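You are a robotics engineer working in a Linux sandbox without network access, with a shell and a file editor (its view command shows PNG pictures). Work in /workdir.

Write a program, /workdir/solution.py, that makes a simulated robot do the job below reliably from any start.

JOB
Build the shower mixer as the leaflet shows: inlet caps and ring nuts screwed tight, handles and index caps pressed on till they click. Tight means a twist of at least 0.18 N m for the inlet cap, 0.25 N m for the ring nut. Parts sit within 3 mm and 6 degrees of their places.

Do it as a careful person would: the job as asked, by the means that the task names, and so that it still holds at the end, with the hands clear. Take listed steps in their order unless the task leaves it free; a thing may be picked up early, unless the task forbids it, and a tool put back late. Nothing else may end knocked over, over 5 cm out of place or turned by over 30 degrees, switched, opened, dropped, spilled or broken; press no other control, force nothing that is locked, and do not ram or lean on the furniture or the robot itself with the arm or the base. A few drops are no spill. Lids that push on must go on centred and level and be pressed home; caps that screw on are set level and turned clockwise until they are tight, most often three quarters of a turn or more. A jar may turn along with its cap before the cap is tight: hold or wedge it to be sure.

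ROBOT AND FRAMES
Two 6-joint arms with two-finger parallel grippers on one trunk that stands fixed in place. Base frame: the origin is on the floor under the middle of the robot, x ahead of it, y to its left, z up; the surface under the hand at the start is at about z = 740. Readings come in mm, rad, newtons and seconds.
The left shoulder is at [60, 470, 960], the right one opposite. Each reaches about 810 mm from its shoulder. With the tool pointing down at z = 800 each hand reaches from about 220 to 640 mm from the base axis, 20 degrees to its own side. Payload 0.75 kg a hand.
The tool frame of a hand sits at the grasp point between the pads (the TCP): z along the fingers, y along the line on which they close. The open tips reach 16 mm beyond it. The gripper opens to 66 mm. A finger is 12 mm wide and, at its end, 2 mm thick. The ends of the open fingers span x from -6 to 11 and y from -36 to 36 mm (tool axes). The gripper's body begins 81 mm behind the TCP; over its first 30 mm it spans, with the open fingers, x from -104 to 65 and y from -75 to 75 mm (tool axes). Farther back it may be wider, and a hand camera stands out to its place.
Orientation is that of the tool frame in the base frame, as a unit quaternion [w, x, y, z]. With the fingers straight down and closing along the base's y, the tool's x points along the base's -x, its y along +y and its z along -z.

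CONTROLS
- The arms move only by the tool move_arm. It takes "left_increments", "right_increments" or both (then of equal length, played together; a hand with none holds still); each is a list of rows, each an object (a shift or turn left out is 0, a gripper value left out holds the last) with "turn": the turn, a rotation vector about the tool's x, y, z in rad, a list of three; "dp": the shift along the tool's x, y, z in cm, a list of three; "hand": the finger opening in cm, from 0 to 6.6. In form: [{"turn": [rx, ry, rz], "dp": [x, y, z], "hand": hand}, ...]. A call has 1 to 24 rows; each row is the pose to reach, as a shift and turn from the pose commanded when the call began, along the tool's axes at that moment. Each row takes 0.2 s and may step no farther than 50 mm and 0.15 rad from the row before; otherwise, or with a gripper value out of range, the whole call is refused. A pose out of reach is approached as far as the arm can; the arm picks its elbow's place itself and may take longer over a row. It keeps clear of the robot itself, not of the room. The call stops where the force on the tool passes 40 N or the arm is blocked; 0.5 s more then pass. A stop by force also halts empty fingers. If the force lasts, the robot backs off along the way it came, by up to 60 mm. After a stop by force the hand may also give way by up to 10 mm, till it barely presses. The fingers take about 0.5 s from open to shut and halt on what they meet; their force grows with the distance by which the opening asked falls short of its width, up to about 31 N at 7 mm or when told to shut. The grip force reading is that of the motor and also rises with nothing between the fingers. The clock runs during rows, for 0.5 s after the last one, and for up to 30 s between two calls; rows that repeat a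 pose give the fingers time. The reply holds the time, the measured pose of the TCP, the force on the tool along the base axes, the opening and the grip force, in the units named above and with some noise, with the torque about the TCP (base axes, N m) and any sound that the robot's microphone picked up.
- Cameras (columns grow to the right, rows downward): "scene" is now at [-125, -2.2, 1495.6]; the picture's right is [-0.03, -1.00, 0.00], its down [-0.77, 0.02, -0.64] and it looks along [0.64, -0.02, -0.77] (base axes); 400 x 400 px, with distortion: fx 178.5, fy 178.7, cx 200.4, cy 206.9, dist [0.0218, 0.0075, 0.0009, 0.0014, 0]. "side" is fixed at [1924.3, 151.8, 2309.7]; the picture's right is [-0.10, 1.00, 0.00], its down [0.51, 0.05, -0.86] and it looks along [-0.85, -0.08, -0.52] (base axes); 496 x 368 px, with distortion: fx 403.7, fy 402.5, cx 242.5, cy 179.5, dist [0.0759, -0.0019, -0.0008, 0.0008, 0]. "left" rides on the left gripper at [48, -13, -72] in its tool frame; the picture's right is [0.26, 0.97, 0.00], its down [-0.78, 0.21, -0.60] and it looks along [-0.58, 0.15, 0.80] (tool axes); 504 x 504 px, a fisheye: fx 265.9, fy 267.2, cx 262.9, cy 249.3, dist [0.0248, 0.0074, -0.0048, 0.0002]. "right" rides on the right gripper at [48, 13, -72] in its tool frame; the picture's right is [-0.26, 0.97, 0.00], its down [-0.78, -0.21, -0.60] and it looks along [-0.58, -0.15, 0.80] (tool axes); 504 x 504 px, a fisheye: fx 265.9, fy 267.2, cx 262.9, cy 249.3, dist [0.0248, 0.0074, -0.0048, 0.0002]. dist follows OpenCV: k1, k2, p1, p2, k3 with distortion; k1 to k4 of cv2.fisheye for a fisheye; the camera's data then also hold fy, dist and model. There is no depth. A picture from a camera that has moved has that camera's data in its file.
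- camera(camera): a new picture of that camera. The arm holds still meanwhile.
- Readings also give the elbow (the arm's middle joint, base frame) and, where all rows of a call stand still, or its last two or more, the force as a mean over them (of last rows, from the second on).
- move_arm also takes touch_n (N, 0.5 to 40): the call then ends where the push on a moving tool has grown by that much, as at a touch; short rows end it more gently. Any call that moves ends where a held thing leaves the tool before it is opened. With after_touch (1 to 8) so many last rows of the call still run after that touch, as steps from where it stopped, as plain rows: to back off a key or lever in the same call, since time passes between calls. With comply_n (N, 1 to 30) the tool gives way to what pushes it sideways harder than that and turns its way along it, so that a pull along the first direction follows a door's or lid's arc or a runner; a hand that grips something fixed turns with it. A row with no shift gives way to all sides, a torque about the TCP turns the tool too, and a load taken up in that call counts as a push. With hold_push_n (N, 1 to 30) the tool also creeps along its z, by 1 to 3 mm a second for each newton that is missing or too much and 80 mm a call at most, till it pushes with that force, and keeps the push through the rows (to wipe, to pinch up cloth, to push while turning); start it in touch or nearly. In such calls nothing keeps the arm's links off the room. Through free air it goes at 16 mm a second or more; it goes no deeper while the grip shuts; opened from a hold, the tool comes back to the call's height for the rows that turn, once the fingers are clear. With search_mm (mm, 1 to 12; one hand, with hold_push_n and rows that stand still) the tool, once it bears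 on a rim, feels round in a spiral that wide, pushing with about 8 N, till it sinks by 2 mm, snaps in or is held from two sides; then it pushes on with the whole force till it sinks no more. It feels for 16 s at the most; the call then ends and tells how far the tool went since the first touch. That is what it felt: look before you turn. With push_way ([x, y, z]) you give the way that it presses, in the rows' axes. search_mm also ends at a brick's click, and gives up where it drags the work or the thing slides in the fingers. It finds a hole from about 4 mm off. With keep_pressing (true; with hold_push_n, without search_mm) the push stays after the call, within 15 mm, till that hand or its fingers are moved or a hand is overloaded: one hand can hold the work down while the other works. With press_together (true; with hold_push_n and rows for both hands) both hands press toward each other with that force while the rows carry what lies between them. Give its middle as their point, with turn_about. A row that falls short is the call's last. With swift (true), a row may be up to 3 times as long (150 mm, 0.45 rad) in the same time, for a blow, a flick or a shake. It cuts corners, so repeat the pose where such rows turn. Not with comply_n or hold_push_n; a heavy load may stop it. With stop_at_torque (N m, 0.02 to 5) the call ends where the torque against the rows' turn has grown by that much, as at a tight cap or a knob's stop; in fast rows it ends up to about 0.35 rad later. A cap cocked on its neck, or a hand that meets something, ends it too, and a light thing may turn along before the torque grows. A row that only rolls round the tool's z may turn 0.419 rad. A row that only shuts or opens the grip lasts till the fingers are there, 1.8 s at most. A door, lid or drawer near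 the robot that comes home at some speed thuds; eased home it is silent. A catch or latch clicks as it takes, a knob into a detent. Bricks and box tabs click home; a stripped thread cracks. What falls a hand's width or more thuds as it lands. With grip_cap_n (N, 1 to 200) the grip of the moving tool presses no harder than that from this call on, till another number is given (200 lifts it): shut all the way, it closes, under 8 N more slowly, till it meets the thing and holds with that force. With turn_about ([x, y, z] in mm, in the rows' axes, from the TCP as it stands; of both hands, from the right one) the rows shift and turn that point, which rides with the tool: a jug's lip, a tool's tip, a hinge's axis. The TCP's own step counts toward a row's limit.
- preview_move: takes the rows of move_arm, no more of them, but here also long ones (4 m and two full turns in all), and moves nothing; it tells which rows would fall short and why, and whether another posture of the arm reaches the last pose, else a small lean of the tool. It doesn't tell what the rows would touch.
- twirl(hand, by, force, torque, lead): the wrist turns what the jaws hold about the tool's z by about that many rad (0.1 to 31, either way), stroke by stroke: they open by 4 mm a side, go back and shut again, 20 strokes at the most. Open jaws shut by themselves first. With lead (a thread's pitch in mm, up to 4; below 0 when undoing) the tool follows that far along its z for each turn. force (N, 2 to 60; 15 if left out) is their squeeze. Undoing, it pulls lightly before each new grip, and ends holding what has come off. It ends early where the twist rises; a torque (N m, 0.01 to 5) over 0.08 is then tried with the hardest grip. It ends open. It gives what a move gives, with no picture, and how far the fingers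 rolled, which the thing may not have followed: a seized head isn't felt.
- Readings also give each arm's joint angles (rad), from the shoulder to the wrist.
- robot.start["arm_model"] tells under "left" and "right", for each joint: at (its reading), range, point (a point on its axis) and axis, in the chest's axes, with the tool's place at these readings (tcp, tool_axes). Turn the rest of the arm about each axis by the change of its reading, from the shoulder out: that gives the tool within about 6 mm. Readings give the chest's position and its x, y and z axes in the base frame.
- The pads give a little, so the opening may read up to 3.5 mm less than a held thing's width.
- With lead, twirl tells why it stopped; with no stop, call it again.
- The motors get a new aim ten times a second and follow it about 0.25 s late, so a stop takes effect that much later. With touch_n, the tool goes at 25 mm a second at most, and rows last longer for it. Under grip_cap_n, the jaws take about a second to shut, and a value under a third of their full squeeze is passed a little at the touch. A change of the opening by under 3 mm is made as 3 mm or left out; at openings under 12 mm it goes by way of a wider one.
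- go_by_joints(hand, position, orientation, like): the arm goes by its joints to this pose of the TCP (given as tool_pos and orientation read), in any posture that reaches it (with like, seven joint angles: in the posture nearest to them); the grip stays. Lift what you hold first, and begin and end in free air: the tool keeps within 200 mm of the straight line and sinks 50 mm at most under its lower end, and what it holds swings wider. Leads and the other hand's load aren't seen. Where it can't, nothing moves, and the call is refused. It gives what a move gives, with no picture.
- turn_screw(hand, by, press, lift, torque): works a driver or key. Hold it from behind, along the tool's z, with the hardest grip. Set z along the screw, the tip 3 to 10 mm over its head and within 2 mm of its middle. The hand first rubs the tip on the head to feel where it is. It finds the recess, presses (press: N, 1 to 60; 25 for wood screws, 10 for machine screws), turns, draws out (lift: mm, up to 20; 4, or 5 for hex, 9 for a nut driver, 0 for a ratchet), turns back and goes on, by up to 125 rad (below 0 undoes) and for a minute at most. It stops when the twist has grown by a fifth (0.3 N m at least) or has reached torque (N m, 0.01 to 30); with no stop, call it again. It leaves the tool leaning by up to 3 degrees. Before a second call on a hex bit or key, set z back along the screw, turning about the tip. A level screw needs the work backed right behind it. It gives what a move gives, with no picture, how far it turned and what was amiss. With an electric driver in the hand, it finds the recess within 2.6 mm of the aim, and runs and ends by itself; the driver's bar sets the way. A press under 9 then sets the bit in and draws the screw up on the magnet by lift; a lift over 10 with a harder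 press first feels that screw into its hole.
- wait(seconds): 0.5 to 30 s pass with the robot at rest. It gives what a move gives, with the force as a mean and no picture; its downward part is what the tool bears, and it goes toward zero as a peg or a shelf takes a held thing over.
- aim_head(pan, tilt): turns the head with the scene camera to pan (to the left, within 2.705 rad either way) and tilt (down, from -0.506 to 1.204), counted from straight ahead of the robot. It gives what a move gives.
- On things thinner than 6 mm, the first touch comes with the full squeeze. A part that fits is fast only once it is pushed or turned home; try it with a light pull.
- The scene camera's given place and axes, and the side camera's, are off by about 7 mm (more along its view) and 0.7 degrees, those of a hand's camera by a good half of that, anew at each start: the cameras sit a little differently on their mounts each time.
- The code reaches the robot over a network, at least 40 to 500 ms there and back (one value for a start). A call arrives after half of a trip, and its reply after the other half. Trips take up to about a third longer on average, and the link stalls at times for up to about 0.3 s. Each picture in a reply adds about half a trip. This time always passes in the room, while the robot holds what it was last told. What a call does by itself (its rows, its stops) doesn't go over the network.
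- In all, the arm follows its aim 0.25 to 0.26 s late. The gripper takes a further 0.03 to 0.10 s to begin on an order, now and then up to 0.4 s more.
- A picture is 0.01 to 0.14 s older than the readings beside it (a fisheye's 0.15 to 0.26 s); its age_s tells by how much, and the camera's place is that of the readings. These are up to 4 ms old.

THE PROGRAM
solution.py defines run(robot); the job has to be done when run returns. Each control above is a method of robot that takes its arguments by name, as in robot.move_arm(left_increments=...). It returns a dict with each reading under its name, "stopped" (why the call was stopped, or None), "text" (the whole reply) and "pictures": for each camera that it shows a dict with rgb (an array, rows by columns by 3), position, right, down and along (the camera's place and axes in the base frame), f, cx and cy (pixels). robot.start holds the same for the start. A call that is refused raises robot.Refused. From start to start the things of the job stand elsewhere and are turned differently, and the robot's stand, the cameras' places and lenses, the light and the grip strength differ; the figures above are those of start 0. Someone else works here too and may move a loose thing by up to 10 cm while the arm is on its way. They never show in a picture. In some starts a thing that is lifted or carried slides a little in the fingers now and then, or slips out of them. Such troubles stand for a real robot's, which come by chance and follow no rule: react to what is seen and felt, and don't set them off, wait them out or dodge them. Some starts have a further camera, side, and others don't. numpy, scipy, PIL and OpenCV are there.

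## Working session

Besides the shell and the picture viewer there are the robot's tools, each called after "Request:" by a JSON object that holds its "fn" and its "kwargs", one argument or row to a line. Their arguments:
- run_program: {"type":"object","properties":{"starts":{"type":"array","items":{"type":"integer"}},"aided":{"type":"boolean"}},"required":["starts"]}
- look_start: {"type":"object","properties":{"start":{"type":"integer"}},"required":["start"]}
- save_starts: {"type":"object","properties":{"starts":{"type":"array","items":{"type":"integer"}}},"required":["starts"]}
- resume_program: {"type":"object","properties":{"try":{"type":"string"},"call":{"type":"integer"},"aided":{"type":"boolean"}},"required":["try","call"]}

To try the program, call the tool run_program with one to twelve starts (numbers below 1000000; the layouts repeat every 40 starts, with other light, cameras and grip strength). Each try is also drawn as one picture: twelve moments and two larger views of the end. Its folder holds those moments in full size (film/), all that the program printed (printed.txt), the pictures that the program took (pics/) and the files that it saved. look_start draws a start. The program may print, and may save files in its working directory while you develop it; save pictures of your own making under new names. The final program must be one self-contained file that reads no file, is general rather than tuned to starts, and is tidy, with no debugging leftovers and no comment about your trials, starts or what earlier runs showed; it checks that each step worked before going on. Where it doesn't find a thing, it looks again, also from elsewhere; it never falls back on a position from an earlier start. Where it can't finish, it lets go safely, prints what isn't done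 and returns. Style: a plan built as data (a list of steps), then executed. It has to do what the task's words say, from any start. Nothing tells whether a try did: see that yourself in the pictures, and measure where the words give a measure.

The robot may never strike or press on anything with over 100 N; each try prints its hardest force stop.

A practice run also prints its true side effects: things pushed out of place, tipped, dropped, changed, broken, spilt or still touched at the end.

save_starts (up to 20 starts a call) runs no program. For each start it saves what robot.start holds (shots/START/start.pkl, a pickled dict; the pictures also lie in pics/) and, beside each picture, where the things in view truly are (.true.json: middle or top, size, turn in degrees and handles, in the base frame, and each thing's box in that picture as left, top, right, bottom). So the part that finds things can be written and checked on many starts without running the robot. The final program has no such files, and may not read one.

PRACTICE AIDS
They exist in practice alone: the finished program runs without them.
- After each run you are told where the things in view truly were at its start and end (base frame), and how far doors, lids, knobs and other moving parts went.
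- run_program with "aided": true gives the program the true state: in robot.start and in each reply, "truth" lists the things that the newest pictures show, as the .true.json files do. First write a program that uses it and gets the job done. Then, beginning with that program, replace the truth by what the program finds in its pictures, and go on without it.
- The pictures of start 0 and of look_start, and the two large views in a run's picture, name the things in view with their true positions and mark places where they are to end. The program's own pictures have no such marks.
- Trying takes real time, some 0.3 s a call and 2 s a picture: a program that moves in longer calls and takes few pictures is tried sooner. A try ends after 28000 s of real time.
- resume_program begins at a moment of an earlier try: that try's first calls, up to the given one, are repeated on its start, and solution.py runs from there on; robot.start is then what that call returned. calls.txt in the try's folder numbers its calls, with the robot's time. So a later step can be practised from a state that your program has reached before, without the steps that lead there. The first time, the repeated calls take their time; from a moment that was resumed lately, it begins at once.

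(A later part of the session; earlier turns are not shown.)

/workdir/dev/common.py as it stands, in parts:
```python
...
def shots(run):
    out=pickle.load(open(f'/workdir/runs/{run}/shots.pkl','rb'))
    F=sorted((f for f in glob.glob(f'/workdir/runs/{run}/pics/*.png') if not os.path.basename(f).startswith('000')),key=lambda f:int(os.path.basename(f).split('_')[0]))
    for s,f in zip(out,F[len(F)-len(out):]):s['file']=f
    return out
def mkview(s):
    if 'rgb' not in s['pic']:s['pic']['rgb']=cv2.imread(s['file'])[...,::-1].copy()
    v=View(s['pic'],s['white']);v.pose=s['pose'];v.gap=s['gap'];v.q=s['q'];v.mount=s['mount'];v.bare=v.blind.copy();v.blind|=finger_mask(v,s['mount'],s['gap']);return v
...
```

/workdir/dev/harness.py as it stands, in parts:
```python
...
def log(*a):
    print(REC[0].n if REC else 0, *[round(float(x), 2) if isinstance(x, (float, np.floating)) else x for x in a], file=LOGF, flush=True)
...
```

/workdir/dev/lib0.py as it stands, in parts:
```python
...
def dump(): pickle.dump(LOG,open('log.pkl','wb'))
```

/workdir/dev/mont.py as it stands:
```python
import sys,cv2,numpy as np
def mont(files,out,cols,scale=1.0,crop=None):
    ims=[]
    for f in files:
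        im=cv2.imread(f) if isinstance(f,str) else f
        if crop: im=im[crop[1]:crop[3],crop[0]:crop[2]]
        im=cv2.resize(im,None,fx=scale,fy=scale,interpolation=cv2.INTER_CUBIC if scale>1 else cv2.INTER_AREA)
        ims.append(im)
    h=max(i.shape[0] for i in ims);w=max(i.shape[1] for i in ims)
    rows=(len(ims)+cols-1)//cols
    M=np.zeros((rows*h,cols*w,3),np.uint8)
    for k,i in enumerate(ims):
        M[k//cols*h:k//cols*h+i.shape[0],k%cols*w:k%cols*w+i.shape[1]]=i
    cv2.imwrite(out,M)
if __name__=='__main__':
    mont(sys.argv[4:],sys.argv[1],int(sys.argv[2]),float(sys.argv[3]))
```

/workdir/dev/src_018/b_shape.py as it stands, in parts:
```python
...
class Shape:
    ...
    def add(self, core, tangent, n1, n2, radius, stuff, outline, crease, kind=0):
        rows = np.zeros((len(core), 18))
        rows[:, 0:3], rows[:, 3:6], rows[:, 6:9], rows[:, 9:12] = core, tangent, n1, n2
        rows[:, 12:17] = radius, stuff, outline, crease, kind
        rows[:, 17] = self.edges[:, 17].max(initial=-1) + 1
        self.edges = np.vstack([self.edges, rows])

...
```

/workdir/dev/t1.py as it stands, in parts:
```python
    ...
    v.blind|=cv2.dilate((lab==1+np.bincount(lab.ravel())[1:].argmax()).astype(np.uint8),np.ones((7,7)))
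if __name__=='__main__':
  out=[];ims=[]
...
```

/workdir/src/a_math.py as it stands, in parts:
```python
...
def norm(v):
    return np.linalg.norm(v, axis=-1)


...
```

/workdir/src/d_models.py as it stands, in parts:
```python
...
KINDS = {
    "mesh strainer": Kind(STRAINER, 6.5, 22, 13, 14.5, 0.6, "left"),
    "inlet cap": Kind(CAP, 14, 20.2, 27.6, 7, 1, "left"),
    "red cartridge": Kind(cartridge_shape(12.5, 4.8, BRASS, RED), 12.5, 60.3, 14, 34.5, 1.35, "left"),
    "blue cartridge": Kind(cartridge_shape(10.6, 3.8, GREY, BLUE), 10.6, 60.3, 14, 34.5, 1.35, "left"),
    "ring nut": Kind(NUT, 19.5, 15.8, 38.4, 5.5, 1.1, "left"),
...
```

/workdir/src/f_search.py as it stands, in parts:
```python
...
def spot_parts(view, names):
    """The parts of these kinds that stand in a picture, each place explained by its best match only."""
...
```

```bash
cd /workdir; ls shots | wc -l; ls runs/020_start18/pics | head -8; ls runs/020_start18/pics | tail -4; python3 - <<'E'
import glob,json,collections,numpy as np
D=collections.defaultdict(list)
for f in glob.glob('/workdir/shots/*/pics/*.true.json'):
    s=f.split('/')[3]
    for t in json.load(open(f))['things']:
        D[t['name']].append((s,t))
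for n,L in D.items():
    C=np.array([t.get('centre',t.get('top',[np.nan]*3)) for s,t in L],float)
    print(n,len({s for s,t in L}),np.nanmin(C,0),np.nanmax(C,0),L[0][1].get('size'))
E
```

```text
40
000_left.json
000_left.png
000_right.json
000_right.png
000_scene.json
000_scene.png
000_side.json
000_side.png
128_left.json
128_left.png
133_left.json
133_left.png
mixer body 40 [455. -66. 769.] [607. 110. 769.] [176.0, 154.0, 58.0]
mesh strainer 36 [454. 263. 755.] [515. 506. 755.] [13.0, 13.0, 22.0]
red cartridge 40 [496. 215. 774.] [626. 466. 774.] [25.0, 25.0, 61.0]
chrome sleeve 40 [ 516. -466.  762.] [605. -99. 762.] [50.0, 50.0, 36.0]
blue cartridge 40 [499. 205. 774.] [609. 472. 774.] [21.0, 21.0, 61.0]
cover plate 40 [ 610. -381.  749.] [ 688. -185.  749.] [152.0, 58.0, 10.0]
inlet cap 40 [446. 146. 754.] [515. 396. 754.] [28.0, 28.0, 21.0]
ring nut 40 [608. 189. 752.] [675. 466. 752.] [39.0, 39.0, 16.0]
red handle 40 [ 449. -346.  759.] [ 527. -137.  759.] [40.0, 40.0, 31.0]
red index cap 40 [ 413. -289.  749.] [499. -78. 749.] [24.0, 24.0, 11.0]
blue handle 40 [ 447. -426.  759.] [ 528. -217.  759.] [40.0, 40.0, 31.0]
blue index cap 40 [ 410. -485.  749.] [ 500. -274.  749.] [24.0, 24.0, 11.0]
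trim tray 8 [ 523. -355.  746.] [ 583. -253.  746.] [260.0, 270.0, 13.0]
cartridge tray 4 [540. 245. 746.] [550. 339. 746.] [260.0, 270.0, 13.0]
```

```bash
cd /workdir; python3 - <<'E'
import glob,json,cv2,numpy as np
ims=[]
for s in [18,0,3,7,11,21,26,29,33,35,37,39]:
    im=cv2.imread(f'/workdir/shots/{s}/pics/000_scene.png')
    im=cv2.resize(im[60:300,40:360],None,fx=1.5,fy=1.5);cv2.putText(im,str(s),(5,20),0,0.7,(0,0,255),2);ims.append(im)
cv2.imwrite('dev/m.png',np.vstack([np.hstack(ims[i:i+3]) for i in range(0,12,3)]))
for s in range(40):
    P=set()
    for f in glob.glob(f'/workdir/shots/{s}/pics/*.true.json'):
        for t in json.load(open(f))['things']:
            if t['name'] in('mesh strainer','inlet cap'):P.add((t['name'][:4],*t['centre'][:2]))
    if max(p[2] for p in P)>350 or len(P)<4: print(s,sorted(P))
E
```

```text
0 [('inle', 451.0, 257.0), ('inle', 454.0, 319.0), ('mesh', 457.0, 374.0), ('mesh', 460.0, 429.0)]
1 [('inle', 462.0, 311.0), ('inle', 464.0, 249.0), ('mesh', 460.0, 421.0), ('mesh', 461.0, 366.0)]
2 [('inle', 465.0, 193.0), ('inle', 465.0, 255.0), ('mesh', 465.0, 310.0)]
3 [('inle', 465.0, 193.0), ('inle', 465.0, 255.0), ('mesh', 465.0, 310.0), ('mesh', 465.0, 365.0)]
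4 [('inle', 465.0, 242.0), ('inle', 466.0, 304.0), ('mesh', 466.0, 359.0), ('mesh', 466.0, 414.0)]
5 [('inle', 455.0, 240.0), ('inle', 456.0, 302.0), ('mesh', 457.0, 357.0)]
6 [('inle', 465.0, 243.0), ('inle', 465.0, 305.0), ('mesh', 465.0, 360.0), ('mesh', 465.0, 415.0)]
7 [('inle', 458.0, 253.0), ('inle', 459.0, 315.0), ('mesh', 459.0, 370.0), ('mesh', 459.0, 425.0)]
8 [('inle', 460.0, 219.0), ('inle', 461.0, 157.0)]
9 [('inle', 487.0, 290.0), ('inle', 494.0, 351.0), ('mesh', 500.0, 406.0), ('mesh', 507.0, 461.0)]
10 [('inle', 452.0, 249.0), ('inle', 456.0, 311.0), ('mesh', 460.0, 366.0), ('mesh', 464.0, 421.0)]
11 [('inle', 515.0, 293.0), ('inle', 515.0, 355.0), ('mesh', 515.0, 410.0), ('mesh', 515.0, 465.0)]
12 [('inle', 452.0, 201.0), ('inle', 457.0, 263.0), ('mesh', 461.0, 318.0), ('mesh', 464.0, 373.0)]
13 [('inle', 446.0, 236.0), ('inle', 450.0, 298.0), ('mesh', 454.0, 353.0), ('mesh', 458.0, 408.0)]
14 [('inle', 451.0, 224.0), ('inle', 454.0, 286.0), ('mesh', 456.0, 341.0), ('mesh', 458.0, 396.0)]
15 [('inle', 465.0, 243.0), ('inle', 465.0, 305.0), ('mesh', 465.0, 360.0), ('mesh', 465.0, 415.0)]
16 [('inle', 502.0, 296.0), ('inle', 506.0, 358.0), ('mesh', 510.0, 413.0), ('mesh', 514.0, 468.0)]
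17 [('inle', 449.0, 256.0), ('inle', 454.0, 318.0)]
19 [('inle', 465.0, 243.0), ('inle', 465.0, 305.0), ('mesh', 465.0, 360.0), ('mesh', 465.0, 415.0)]
20 [('inle', 465.0, 243.0), ('inle', 465.0, 305.0)]
22 [('inle', 457.0, 313.0), ('inle', 458.0, 251.0)]
23 [('inle', 465.0, 243.0), ('inle', 465.0, 305.0), ('mesh', 465.0, 360.0), ('mesh', 465.0, 415.0)]
24 [('inle', 465.0, 223.0), ('inle', 465.0, 285.0), ('mesh', 463.0, 395.0), ('mesh', 464.0, 340.0)]
25 [('inle', 465.0, 293.0), ('inle', 465.0, 355.0), ('mesh', 465.0, 410.0), ('mesh', 465.0, 465.0)]
26 [('inle', 515.0, 199.0), ('inle', 515.0, 261.0), ('mesh', 515.0, 371.0)]
27 [('inle', 515.0, 293.0), ('inle', 515.0, 355.0), ('mesh', 515.0, 410.0), ('mesh', 515.0, 465.0)]
28 [('inle', 450.0, 316.0), ('inle', 454.0, 378.0), ('mesh', 458.0, 433.0), ('mesh', 462.0, 487.0)]
29 [('inle', 515.0, 193.0), ('inle', 515.0, 255.0), ('mesh', 515.0, 310.0), ('mesh', 515.0, 365.0)]
30 [('inle', 465.0, 243.0), ('inle', 465.0, 305.0), ('mesh', 465.0, 360.0)]
31 [('inle', 460.0, 334.0), ('inle', 460.0, 396.0), ('mesh', 460.0, 451.0), ('mesh', 460.0, 506.0)]
32 [('inle', 459.0, 339.0), ('inle', 460.0, 277.0), ('mesh', 459.0, 394.0), ('mesh', 459.0, 449.0)]
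33 [('inle', 465.0, 243.0), ('inle', 465.0, 305.0), ('mesh', 465.0, 360.0), ('mesh', 465.0, 415.0)]
34 [('inle', 454.0, 226.0), ('inle', 455.0, 288.0), ('mesh', 457.0, 343.0), ('mesh', 458.0, 398.0)]
35 [('inle', 459.0, 230.0), ('inle', 459.0, 292.0), ('mesh', 460.0, 347.0), ('mesh', 460.0, 402.0)]
36 [('inle', 465.0, 293.0), ('inle', 465.0, 355.0), ('mesh', 465.0, 410.0), ('mesh', 465.0, 465.0)]
37 [('inle', 466.0, 292.0), ('inle', 467.0, 230.0), ('mesh', 464.0, 402.0), ('mesh', 465.0, 347.0)]
38 [('inle', 453.0, 245.0), ('inle', 456.0, 307.0), ('mesh', 458.0, 362.0), ('mesh', 460.0, 417.0)]
39 [('inle', 489.0, 293.0), ('inle', 497.0, 355.0), ('mesh', 503.0, 409.0), ('mesh', 510.0, 464.0)]
```

View /workdir/dev/m.png

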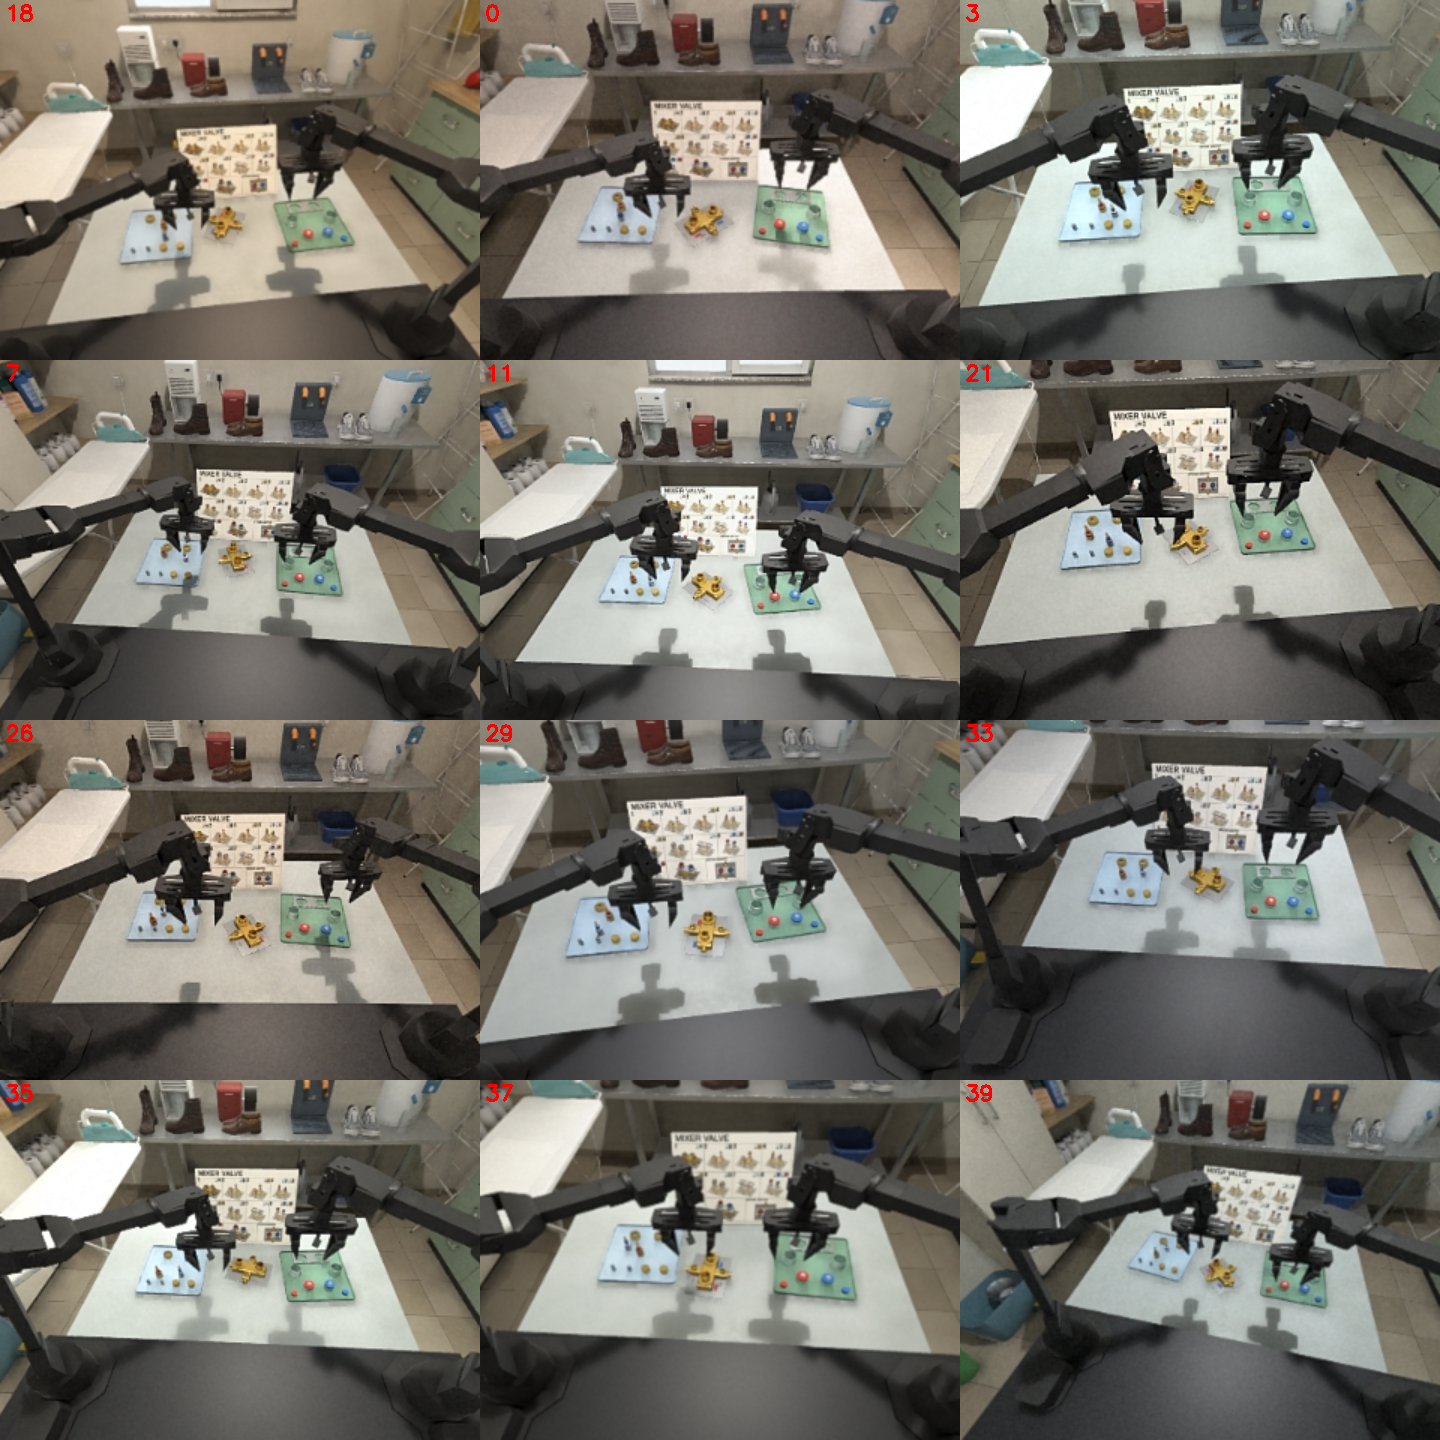

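```bash
cd /workdir; grep -h MOVED runs/0{18,19,20}_*/log.txt | grep -v "mixer body" | cut -c1-150; cd dev; python3 - <<'E'
from common import *
S=shots('020_start2')
print([(s['call'],os.path.basename(s['file'])) for s in S[:3]+S[-3:]])
E
sed -i 's|^    for s,f in zip(out,F\[len(F)-len(out):\]):s\[.file.\]=f|    for s,f in zip(out,F if "start18" in run and run<"021" else F[len(F)-len(out):]):s["file"]=f|' common.py; tail -6 common.py | head -2
```

```text
661 MOVED cover plate [319.0, -218.0, 745.0] [740.0, 750.0] tilt 0 from [ 619. -272.  749.]
780 MOVED blue index cap [438.0, -377.0, 749.0] [744.0, 755.0] tilt 0 from [ 432. -371.  749.]
780 MOVED trim tray [537.0, -277.0, 746.0] [740.0, 753.0] tilt 0 from [ 531. -272.  746.]
818 MOVED trim tray [537.0, -272.0, 746.0] [740.0, 753.0] tilt 0 from [ 531. -272.  746.]
672 MOVED cover plate [313.0, -209.0, 745.0] [740.0, 750.0] tilt 0 from [ 671. -194.  749.]
674 MOVED cover plate [317.0, -205.0, 745.0] [740.0, 750.0] tilt 0 from [ 671. -194.  749.]
64 MOVED mesh strainer [529.0, 372.0, 755.0] [744.0, 766.0] tilt 0 from [465. 310. 755.]
65 MOVED mesh strainer [545.0, 374.0, 755.0] [744.0, 766.0] tilt 0 from [465. 310. 755.]
66 MOVED mesh strainer [552.0, 375.0, 755.0] [744.0, 766.0] tilt 0 from [465. 310. 755.]
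662 MOVED cover plate [309.0, -215.0, 745.0] [740.0, 750.0] tilt 0 from [ 610. -306.  749.]
663 MOVED cover plate [313.0, -212.0, 745.0] [740.0, 750.0] tilt 0 from [ 610. -306.  749.]
635 MOVED cover plate [312.0, -213.0, 745.0] [740.0, 751.0] tilt 0 from [ 614. -317.  749.]
652 MOVED cover plate [312.0, -214.0, 745.0] [740.0, 750.0] tilt 0 from [ 613. -261.  749.]
764 MOVED blue index cap [414.0, -340.0, 749.0] [744.0, 755.0] tilt 0 from [ 418. -345.  749.]
764 MOVED trim tray [521.0, -250.0, 746.0] [740.0, 753.0] tilt 0 from [ 525. -255.  746.]
670 MOVED cover plate [310.0, -209.0, 745.0] [740.0, 750.0] tilt 0 from [ 618. -276.  749.]
682 MOVED cover plate [314.0, -206.0, 745.0] [740.0, 750.0] tilt 0 from [ 618. -276.  749.]
623 MOVED cover plate [316.0, -212.0, 745.0] [740.0, 751.0] tilt 1 from [ 682. -225.  749.]
625 MOVED cover plate [319.0, -208.0, 745.0] [740.0, 751.0] tilt 0 from [ 682. -225.  749.]
259 MOVED inlet cap [445.0, 230.0, 754.0] [744.0, 765.0] tilt 0 from [450. 298. 754.]
781 MOVED cover plate [313.0, -208.0, 745.0] [740.0, 751.0] tilt 0 from [ 620. -288.  749.]
830 MOVED cover plate [314.0, -218.0, 745.0] [740.0, 750.0] tilt 0 from [ 626. -277.  749.]
908 MOVED blue handle [512.0, -369.0, 759.0] [744.0, 775.0] tilt 0 from [ 465. -311.  759.]
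256 MOVED inlet cap [465.0, 237.0, 754.0] [744.0, 765.0] tilt 0 from [465. 305. 754.]
789 MOVED cover plate [319.0, -217.0, 745.0] [740.0, 751.0] tilt 0 from [ 614. -250.  749.]
435 MOVED ring nut [562.0, 370.0, 752.0] [744.0, 760.0] tilt 0 from [619. 376. 752.]
778 MOVED cover plate [317.0, -213.0, 745.0] [740.0, 750.0] tilt 0 from [ 637. -278.  749.]
718 MOVED cover plate [312.0, -207.0, 745.0] [740.0, 751.0] tilt 0 from [ 629. -254.  749.]
777 MOVED cover plate [310.0, -214.0, 745.0] [740.0, 750.0] tilt 0 from [ 610. -306.  749.]
892 MOVED red index cap [475.0, -271.0, 749.0] [744.0, 755.0] tilt 0 from [ 425. -202.  749.]
98 MOVED mesh strainer [465.0, 352.0, 755.0] [744.0, 766.0] tilt 0 from [465. 415. 755.]
753 MOVED cover plate [310.0, -218.0, 745.0] [740.0, 750.0] tilt 0 from [ 620. -298.  749.]
818 MOVED cover plate [310.0, -204.0, 745.0] [740.0, 750.0] tilt 0 from [ 632. -272.  749.]
773 MOVED cover plate [303.0, -206.0, 746.0] [740.0, 751.0] tilt 0 from [ 631. -251.  749.]
774 MOVED cover plate [306.0, -202.0, 745.0] [740.0, 750.0] tilt 0 from [ 631. -251.  749.]
[(5, '006_left.png'), (7, '008_left.png'), (9, '011_left.png'), (950, '1012_right.png'), (963, '1026_right.png'), (972, '1035_right.png')]
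    for s,f in zip(out,F if "start18" in run and run<"021" else F[len(F)-len(out):]):s["file"]=f
    return out
```

```bash
cd /workdir/dev; cat > d1.py <<'E'
from common import *
import re
NAMES={'left':list(KINDS)[:5],'right':list(KINDS)[5:]}
def raw_found(view,names):
    g=globals();keep=g['apart'];box=[]
    g['apart']=lambda s:(box.extend(s),keep(s))[1]
    k=spot_parts(view,names);g['apart']=keep
    return box,k
out=[]
for run in sys.argv[2:]:
    calls={int(l.split()[0]) for l in open(f'/workdir/runs/{run}/log.txt') if re.match(r'\d+ +sees',l)}
    for s in shots(run):
        if s['call'] in calls and s['side']=='left':
            built=[b[0] for b in s['built']]
            if len(built)>=4 and built.count('ring nut')>0: continue
            names=sorted({n for n in NAMES['left'] if built.count(n)<(1 if 'cart' in n else 2)})
            v=mkview(s);box,k=raw_found(v,names)
            out.append(dict(run=run,call=s['call'],cam=v.pose,raw=[tuple(b) for b in box],kept=[tuple(b) for b in k],truth=[(t['name'],np.array(t['centre'])) for t in s['truth'] if t['name'] in NAMES['left'] and t['centre'][2]<778]))
            del s['pic']['rgb']
pickle.dump(out,open(sys.argv[1],'wb'))
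E
cd ../runs; A=$(ls -d 019_* 018_*); B=$(ls -d 020_*); cd ../dev; export OMP_NUM_THREADS=1; (time python3 d1.py dA.pkl $A) 2>&1 | grep -v "^$" & (python3 d1.py dB.pkl $B); wait
```

```text
real	2m35.681s
user	2m33.612s
sys	0m0.692s
```

```bash
cd /workdir/dev; cat > d2.py <<'E'
from common import *
import collections
D=pickle.load(open('dA.pkl','rb'))+pickle.load(open('dB.pkl','rb'))
print(len(D))
ok=collections.defaultdict(list);conf=collections.defaultdict(list);bg=collections.defaultdict(list);lost=[]
for d in D:
    best={}
    for sc,n,T in d['raw']:
        dist=[norm(T[:2,3]-c[:2]) for _,c in d['truth']];k=int(np.argmin(dist)) if dist else None
        if k is not None and dist[k]<14:
            key=(k,n);best[key]=max(best.get(key,0),sc)
    for (k,n),sc in best.items():
        tn=d['truth'][k][0]
        (ok[n] if tn==n else conf[(n,tn)]).append(sc)
        if tn==n and sc>0.6 and not any(x[1]==n and norm(x[2][:2,3]-d['truth'][k][1][:2])<14 for x in d['kept']):
            c=d['truth'][k][1]
            lost.append((d['run'],d['call'],n,round(sc,2),[(x[1],round(x[0],2),int(norm(x[2][:2,3]-c[:2]))) for x in d['kept'] if norm(x[2][:2,3]-c[:2])<45]))
    for sc,n,T in d['kept']:
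        if not any(tn==n and norm(T[:2,3]-c[:2])<16 for tn,c in d['truth']): bg[n].append((round(sc,2),d['run'][2:].replace('start',''),d['call'],*T[:2,3].round().astype(int).tolist()))
q=lambda L:np.percentile(L,[0,5,25,50,75,95,100]).round(2)
for n in ok: print('OK',n,len(ok[n]),q(ok[n]))
for n in conf: print('CONF',n,len(conf[n]),q(conf[n]))
for n in bg: print('FALSE kept',n,len(bg[n]),sorted(bg[n])[::-1][:12])
for l in lost: print(l)
E
python3 d2.py
```

```text
235
FALSE kept mesh strainer 247 [(np.float64(0.95), '0_2', 54, 462, 294), (np.float64(0.92), '9_2', 65, 526, 356), (np.float64(0.91), '9_2', 67, 552, 358), (np.float64(0.87), '9_2', 67, 461, 294), (np.float64(0.86), '0_18', 102, 681, 546), (np.float64(0.78), '9_6', 56, 736, 166), (np.float64(0.78), '0_14', 65, 730, 205), (np.float64(0.77), '9_6', 58, 732, 163), (np.float64(0.75), '9_7', 54, 730, 199), (np.float64(0.75), '9_7', 54, 721, 189), (np.float64(0.75), '0_14', 65, 722, 182), (np.float64(0.74), '9_5', 65, 739, 157)]
FALSE kept ring nut 96 [(np.float64(0.94), '0_2', 370, 623, 214), (np.float64(0.94), '0_17', 404, 610, 270), (np.float64(0.93), '9_2', 332, 625, 307), (np.float64(0.93), '9_2', 332, 622, 215), (np.float64(0.93), '8_12', 102, 634, 311), (np.float64(0.93), '0_2', 370, 626, 306), (np.float64(0.93), '0_17', 58, 611, 270), (np.float64(0.92), '9_2', 67, 625, 306), (np.float64(0.92), '9_2', 65, 622, 214), (np.float64(0.92), '0_2', 438, 622, 215), (np.float64(0.91), '9_2', 395, 622, 213), (np.float64(0.91), '9_2', 363, 624, 308)]
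FALSE kept inlet cap 126 [(np.float64(0.89), '9_2', 65, 460, 176), (np.float64(0.87), '9_2', 211, 459, 178), (np.float64(0.87), '0_2', 86, 461, 176), (np.float64(0.86), '9_5', 216, 614, 365), (np.float64(0.86), '9_2', 65, 462, 238), (np.float64(0.86), '0_2', 234, 462, 239), (np.float64(0.86), '0_2', 117, 460, 177), (np.float64(0.86), '0_2', 86, 463, 237), (np.float64(0.84), '9_2', 97, 460, 239), (np.float64(0.83), '9_2', 99, 462, 238), (np.float64(0.83), '0_2', 54, 461, 238), (np.float64(0.82), '9_2', 61, 461, 239)]
FALSE kept blue cartridge 12 [(np.float64(0.82), '8_12', 71, 571, 230), (np.float64(0.75), '9_2', 99, 568, 205), (np.float64(0.75), '0_2', 234, 569, 205), (np.float64(0.74), '0_2', 58, 570, 204), (np.float64(0.73), '9_2', 127, 568, 206), (np.float64(0.65), '0_2', 401, 567, 205), (np.float64(0.64), '9_2', 363, 567, 206), (np.float64(0.6), '0_2', 117, 567, 207), (np.float64(0.54), '9_2', 211, 567, 207), (np.float64(0.48), '0_18', 56, 455, 274), (np.float64(0.47), '0_18', 92, 455, 274), (np.float64(0.46), '9_2', 61, 464, 298)]
FALSE kept red cartridge 11 [(np.float64(0.85), '9_2', 65, 529, 304), (np.float64(0.85), '0_2', 86, 530, 304), (np.float64(0.79), '0_2', 58, 529, 305), (np.float64(0.77), '9_2', 99, 528, 305), (np.float64(0.75), '9_2', 67, 527, 303), (np.float64(0.75), '0_2', 370, 528, 304), (np.float64(0.75), '0_2', 54, 527, 304), (np.float64(0.74), '9_2', 332, 528, 305), (np.float64(0.74), '0_15', 245, 464, 313), (np.float64(0.73), '9_2', 97, 526, 305), (np.float64(0.72), '9_2', 61, 528, 304)]
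```

```bash
cd /workdir/dev; sed -i 's/g=globals();/g=spot_parts.__globals__;/' d1.py; cd ../runs; A=$(ls -d 019_* 018_*); B=$(ls -d 020_*); cd ../dev; export OMP_NUM_THREADS=1; python3 d1.py dA.pkl $A & python3 d1.py dB.pkl $B; wait
cat > d2.py <<'E'
from common import *
import collections
D=pickle.load(open('dA.pkl','rb'))+pickle.load(open('dB.pkl','rb'))
off=collections.defaultdict(list)
for d in D:
    for sc,n,T in d['kept']:
        for tn,c in d['truth']:
            if tn==n and sc>0.7 and norm(T[:2,3]-c[:2])<25: off[d['run']].append(T[:2,3]-c[:2])
off={k:np.median(v,0) for k,v in off.items()}
for d in D: d['truth']=[(n,c[:2]+off[d['run']]) for n,c in d['truth']]
if __name__=='__main__':
  ok=collections.defaultdict(list);conf=collections.defaultdict(list);bg=collections.defaultdict(list);lost=[]
  for d in D:
    best={}
    for sc,n,T in d['raw']:
        dist=[norm(T[:2,3]-c[:2]) for _,c in d['truth']];k=int(np.argmin(dist)) if dist else None
        if k is not None and dist[k]<12:
            key=(k,n);best[key]=max(best.get(key,0),sc)
    for (k,n),sc in best.items():
        tn=d['truth'][k][0]
        (ok[n] if tn==n else conf[(n,tn)]).append(sc)
        if tn==n and sc>0.6 and not any(x[1]==n and norm(x[2][:2,3]-d['truth'][k][1][:2])<14 for x in d['kept']):
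            c=d['truth'][k][1]
            lost.append((d['run'],d['call'],n,round(float(sc),2),[(x[1],round(float(x[0]),2),int(norm(x[2][:2,3]-c[:2]))) for x in d['kept'] if norm(x[2][:2,3]-c[:2])<45]))
    for sc,n,T in d['kept']:
        if not any(tn==n and norm(T[:2,3]-c[:2])<12 for tn,c in d['truth']): bg[n].append((round(float(sc),2),d['run'][2:].replace('start',''),d['call'],*T[:2,3].round().astype(int).tolist()))
  q=lambda L:np.percentile(L,[0,5,25,50,75,95,100]).round(2)
  for n in ok: print('OK',n,len(ok[n]),q(ok[n]))
  for n in conf: print('CONF',n,len(conf[n]),q(conf[n]))
  for n in bg: print('FALSE kept',n,len(bg[n]),sorted([b for b in bg[n] if b[3]<715])[::-1][:10])
  for l in lost: print(l)
E
python3 d2.py
```

```text
OK blue cartridge 132 [0.45 0.54 0.65 0.74 0.8  0.85 0.92]
OK inlet cap 214 [0.46 0.59 0.76 0.85 0.89 0.93 0.99]
OK mesh strainer 114 [0.75 0.83 0.88 0.92 0.95 0.97 0.98]
OK red cartridge 129 [0.47 0.66 0.77 0.81 0.84 0.88 0.9 ]
OK ring nut 389 [0.45 0.62 0.84 0.89 0.92 0.95 0.97]
CONF ('blue cartridge', 'red cartridge') 112 [0.47 0.48 0.51 0.55 0.57 0.6  0.66]
CONF ('inlet cap', 'ring nut') 284 [0.48 0.54 0.59 0.64 0.68 0.82 0.92]
CONF ('inlet cap', 'red cartridge') 95 [0.45 0.49 0.6  0.65 0.67 0.73 0.83]
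CONF ('mesh strainer', 'blue cartridge') 21 [0.45 0.46 0.52 0.63 0.67 0.75 0.77]
CONF ('red cartridge', 'inlet cap') 48 [0.45 0.46 0.49 0.54 0.58 0.67 0.74]
CONF ('ring nut', 'inlet cap') 54 [0.46 0.47 0.51 0.57 0.63 0.69 0.7 ]
CONF ('ring nut', 'red cartridge') 7 [0.47 0.47 0.47 0.48 0.5  0.52 0.52]
CONF ('red cartridge', 'blue cartridge') 10 [0.45 0.45 0.46 0.47 0.48 0.5  0.51]
CONF ('inlet cap', 'blue cartridge') 1 [0.52 0.52 0.52 0.52 0.52 0.52 0.52]
CONF ('mesh strainer', 'ring nut') 10 [0.46 0.47 0.48 0.49 0.5  0.55 0.56]
CONF ('blue cartridge', 'mesh strainer') 3 [0.46 0.46 0.47 0.47 0.48 0.48 0.48]
CONF ('red cartridge', 'ring nut') 1 [0.45 0.45 0.45 0.45 0.45 0.45 0.45]
FALSE kept mesh strainer 245 [(0.92, '9_2', 65, 526, 356), (0.86, '0_18', 102, 681, 546), (0.73, '0_7', 54, 467, 333), (0.71, '8_30', 100, 406, 422), (0.7, '9_7', 58, 380, 383), (0.7, '9_5', 65, 485, 331), (0.7, '0_7', 86, 379, 382), (0.69, '0_23', 92, 405, 428), (0.69, '0_19', 63, 399, 372), (0.68, '9_11', 92, 452, 422)]
FALSE kept inlet cap 108 [(0.86, '9_5', 216, 614, 365), (0.82, '0_23', 245, 628, 371), (0.82, '0_23', 123, 627, 282), (0.82, '0_13', 265, 600, 258), (0.81, '9_5', 222, 613, 365), (0.81, '0_20', 101, 618, 287), (0.81, '0_20', 69, 618, 286), (0.8, '0_20', 135, 615, 376), (0.75, '9_6', 113, 626, 369), (0.75, '0_23', 249, 628, 371)]
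FALSE kept ring nut 56 [(0.57, '9_6', 58, 710, 262), (0.56, '9_6', 58, 711, 331), (0.56, '9_6', 56, 714, 264), (0.56, '9_6', 56, 713, 316), (0.56, '9_3', 56, 674, 534), (0.55, '9_6', 60, 380, 318), (0.54, '9_6', 60, 452, 511), (0.54, '9_3', 60, 477, 457), (0.53, '9_9', 58, 520, 429), (0.53, '0_14', 251, 642, 329)]
FALSE kept blue cartridge 3 [(0.48, '0_18', 56, 455, 274), (0.47, '0_18', 92, 455, 274), (0.46, '9_2', 61, 464, 298)]
FALSE kept red cartridge 1 [(0.74, '0_15', 245, 464, 313)]
('019_start2', 61, 'mesh strainer', 0.96, [('blue cartridge', 0.46, 6)])
('019_start5', 99, 'ring nut', 0.62, [('inlet cap', 0.69, 5)])
('019_start5', 216, 'ring nut', 0.78, [('inlet cap', 0.86, 2)])
('019_start5', 222, 'ring nut', 0.73, [('inlet cap', 0.81, 2)])
('019_start6', 113, 'ring nut', 0.67, [('inlet cap', 0.75, 4), ('ring nut', 0.49, 42)])
('019_start7', 202, 'ring nut', 0.6, [('inlet cap', 0.67, 7)])
('020_start13', 265, 'ring nut', 0.73, [('inlet cap', 0.82, 3)])
('020_start15', 245, 'inlet cap', 0.98, [('red cartridge', 0.74, 2)])
('020_start18', 56, 'mesh strainer', 0.84, [('blue cartridge', 0.48, 6)])
('020_start18', 56, 'ring nut', 0.62, [('inlet cap', 0.73, 5)])
('020_start18', 92, 'mesh strainer', 0.83, [('blue cartridge', 0.47, 6)])
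('020_start18', 92, 'ring nut', 0.64, [('inlet cap', 0.75, 5)])
('020_start19', 235, 'ring nut', 0.64, [('inlet cap', 0.73, 4)])
('020_start2', 117, 'ring nut', 0.64, [('inlet cap', 0.71, 5)])
('020_start20', 69, 'ring nut', 0.67, [('inlet cap', 0.81, 4)])
('020_start20', 101, 'ring nut', 0.63, [('inlet cap', 0.81, 5)])
('020_start20', 135, 'ring nut', 0.71, [('inlet cap', 0.8, 6)])
('020_start23', 123, 'ring nut', 0.72, [('inlet cap', 0.82, 3)])
('020_start23', 245, 'ring nut', 0.72, [('inlet cap', 0.82, 4)])
('020_start23', 249, 'ring nut', 0.63, [('inlet cap', 0.75, 4)])
```

```bash
cd /workdir/dev; cat > d3.py <<'E'
from d2 import *
import itertools
N=list(KINDS)[:5]
def ev(floor,gain,show=False):
    lost=0;wrong=0
    for d in D:
        kept=[]
        for sc,n,T in sorted(d['raw'],key=lambda s:-(s[0]-floor[s[1]])*gain[s[1]]):
            p=T[:2,3]
            if not any(math.hypot(*(p-q))<KINDS[n].radius+KINDS[m].radius-2 for _,m,q in kept): kept.append((sc,n,p))
        for tn,c in d['truth']:
            b=max([sc for sc,n,T in d['raw'] if n==tn and math.hypot(*(T[:2,3]-c))<12],default=0)
            if b>0.55 and not any(n==tn and math.hypot(*(p-c))<14 for sc,n,p in kept):
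                lost+=1
                if show: print(d['run'],d['call'],tn,round(b,2),[(n,round(float(sc),2)) for sc,n,p in kept if math.hypot(*(p-c))<25])
    return lost
one={n:1 for n in N}
print('old',ev({n:0 for n in N},{n:KINDS[n].rank for n in N}))
for fl in ([.7,.55,.45,.42,.47],[.7,.58,.46,.42,.47],[.68,.6,.48,.43,.48],[.7,.6,.5,.45,.5],[.72,.62,.5,.45,.5]):
    f=dict(zip(N,fl));print(fl,ev(f,one),ev(f,{n:1/(1-f[n]) for n in N}))
f=dict(zip(N,[.7,.6,.5,.45,.5]));ev(f,one,True)
E
python3 d3.py; grep -h "sees" ../runs/020_*/log.txt | grep -o "\(chrome sleeve\|cover plate\|[a-z]* handle\|[a-z]* index cap\) [0-9.]*" | awk '{k=$1" "$2; v=$NF; a[k]=a[k]" "v} END{for(k in a) print k":"a[k]}' | python3 -c "
import sys,numpy as np
for l in sys.stdin:
    k,v=l.split(':');v=np.array(v.split(),float);print(k,len(v),np.percentile(v,[0,5,25,50,75,100]))"
```

```text
old 23
[0.7, 0.55, 0.45, 0.42, 0.47] 16 23
[0.7, 0.58, 0.46, 0.42, 0.47] 6 19
[0.68, 0.6, 0.48, 0.43, 0.48] 4 18
[0.7, 0.6, 0.5, 0.45, 0.5] 8 19
[0.72, 0.62, 0.5, 0.45, 0.5] 4 18
019_start11 59 ring nut 0.55 [('inlet cap', 0.68)]
020_start14 128 ring nut 0.58 [('inlet cap', 0.69)]
020_start18 56 ring nut 0.62 [('inlet cap', 0.73)]
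020_start18 92 ring nut 0.64 [('inlet cap', 0.75)]
020_start20 69 ring nut 0.67 [('inlet cap', 0.81)]
020_start20 101 ring nut 0.63 [('inlet cap', 0.81)]
020_start23 245 ring nut 0.72 [('inlet cap', 0.82)]
020_start23 249 ring nut 0.63 [('inlet cap', 0.75)]
chrome sleeve 41 [0.61 0.67 0.87 0.9  0.91 0.96]
red handle 26 [0.6    0.74   0.8925 0.965  0.98   0.98  ]
red index 56 [0.6    0.655  0.9475 0.97   0.98   0.99  ]
blue handle 47 [0.61  0.696 0.81  0.92  0.95  0.99 ]
cover plate 54 [0.82   0.8565 0.9    0.94   0.97   0.98  ]
blue index 40 [0.66  0.728 0.93  0.96  0.98  0.99 ]
```

```bash
cd /workdir/dev; sed -e "s/s\['side'\]=='left'/s['side']=='right'/; s/NAMES\['left'\]/NAMES['right']/g; /if len(built)>=4/d; s/(1 if 'cart' in n else 2)/(2 if 'sleeve' in n else 1)/" d1.py > d1r.py; cd ../runs; A=$(ls -d 019_* 018_*); B=$(ls -d 020_*); cd ../dev; export OMP_NUM_THREADS=1; python3 d1r.py dAr.pkl $A & python3 d1r.py dBr.pkl $B; wait; sed "s/dA.pkl/dAr.pkl/; s/dB.pkl/dBr.pkl/" d2.py > d2r.py; python3 d2r.py
```

```text
OK blue handle 103 [0.52 0.68 0.8  0.92 0.96 0.98 0.99]
OK blue index cap 88 [0.52 0.74 0.94 0.96 0.98 0.99 0.99]
OK chrome sleeve 100 [0.45 0.56 0.87 0.9  0.93 0.96 0.97]
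OK cover plate 124 [0.69 0.85 0.91 0.95 0.97 0.98 0.99]
OK red handle 72 [0.45 0.5  0.84 0.96 0.97 0.98 0.99]
OK red index cap 114 [0.47 0.74 0.96 0.97 0.98 0.99 0.99]
CONF ('blue handle', 'red handle') 47 [0.46 0.47 0.47 0.48 0.48 0.49 0.49]
CONF ('blue index cap', 'red index cap') 105 [0.46 0.47 0.48 0.49 0.49 0.49 0.49]
CONF ('chrome sleeve', 'blue handle') 33 [0.48 0.49 0.53 0.55 0.58 0.64 0.7 ]
CONF ('red handle', 'blue handle') 73 [0.45 0.46 0.46 0.47 0.48 0.49 0.49]
CONF ('red index cap', 'blue index cap') 54 [0.45 0.45 0.46 0.47 0.48 0.49 0.49]
CONF ('chrome sleeve', 'red handle') 38 [0.45 0.47 0.51 0.55 0.58 0.68 0.71]
CONF ('red index cap', 'red handle') 16 [0.45 0.46 0.48 0.5  0.53 0.57 0.58]
CONF ('blue index cap', 'blue handle') 2 [0.45 0.45 0.45 0.45 0.45 0.45 0.45]
CONF ('cover plate', 'red handle') 1 [0.51 0.51 0.51 0.51 0.51 0.51 0.51]
FALSE kept cover plate 9 [(0.49, '8_30', 559, 702, -559), (0.45, '8_12', 573, 612, -397), (0.45, '8_1', 702, 665, -182), (0.45, '0_17', 690, 614, -175)]
FALSE kept blue index cap 7 [(0.54, '0_20', 759, 491, -329), (0.51, '9_2', 668, 491, -347), (0.49, '9_3', 641, 490, -354), (0.49, '0_13', 787, 495, -324), (0.48, '0_2', 783, 491, -348), (0.48, '0_19', 838, 357, -2), (0.47, '8_1', 755, 518, -341)]
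FALSE kept chrome sleeve 52 [(0.56, '9_5', 609, 712, -137), (0.55, '9_10', 614, 702, -72), (0.54, '9_11', 583, 678, -299), (0.54, '0_13', 734, 597, -396), (0.52, '9_9', 550, 681, -331), (0.52, '9_2', 583, 703, -169), (0.51, '9_2', 617, 605, -405), (0.51, '8_12', 611, 626, -393), (0.51, '0_2', 729, 604, -406), (0.51, '0_2', 694, 703, -159)]
FALSE kept red index cap 20 [(0.78, '0_15', 795, 472, -208), (0.73, '9_10', 667, 483, -214), (0.72, '8_30', 649, 485, -213), (0.69, '9_6', 618, 477, -214), (0.67, '9_3', 589, 471, -252), (0.66, '0_19', 647, 483, -209), (0.66, '0_13', 734, 479, -226), (0.64, '0_14', 785, 480, -211), (0.6, '0_7', 779, 512, -202), (0.58, '0_20', 712, 482, -236)]
```

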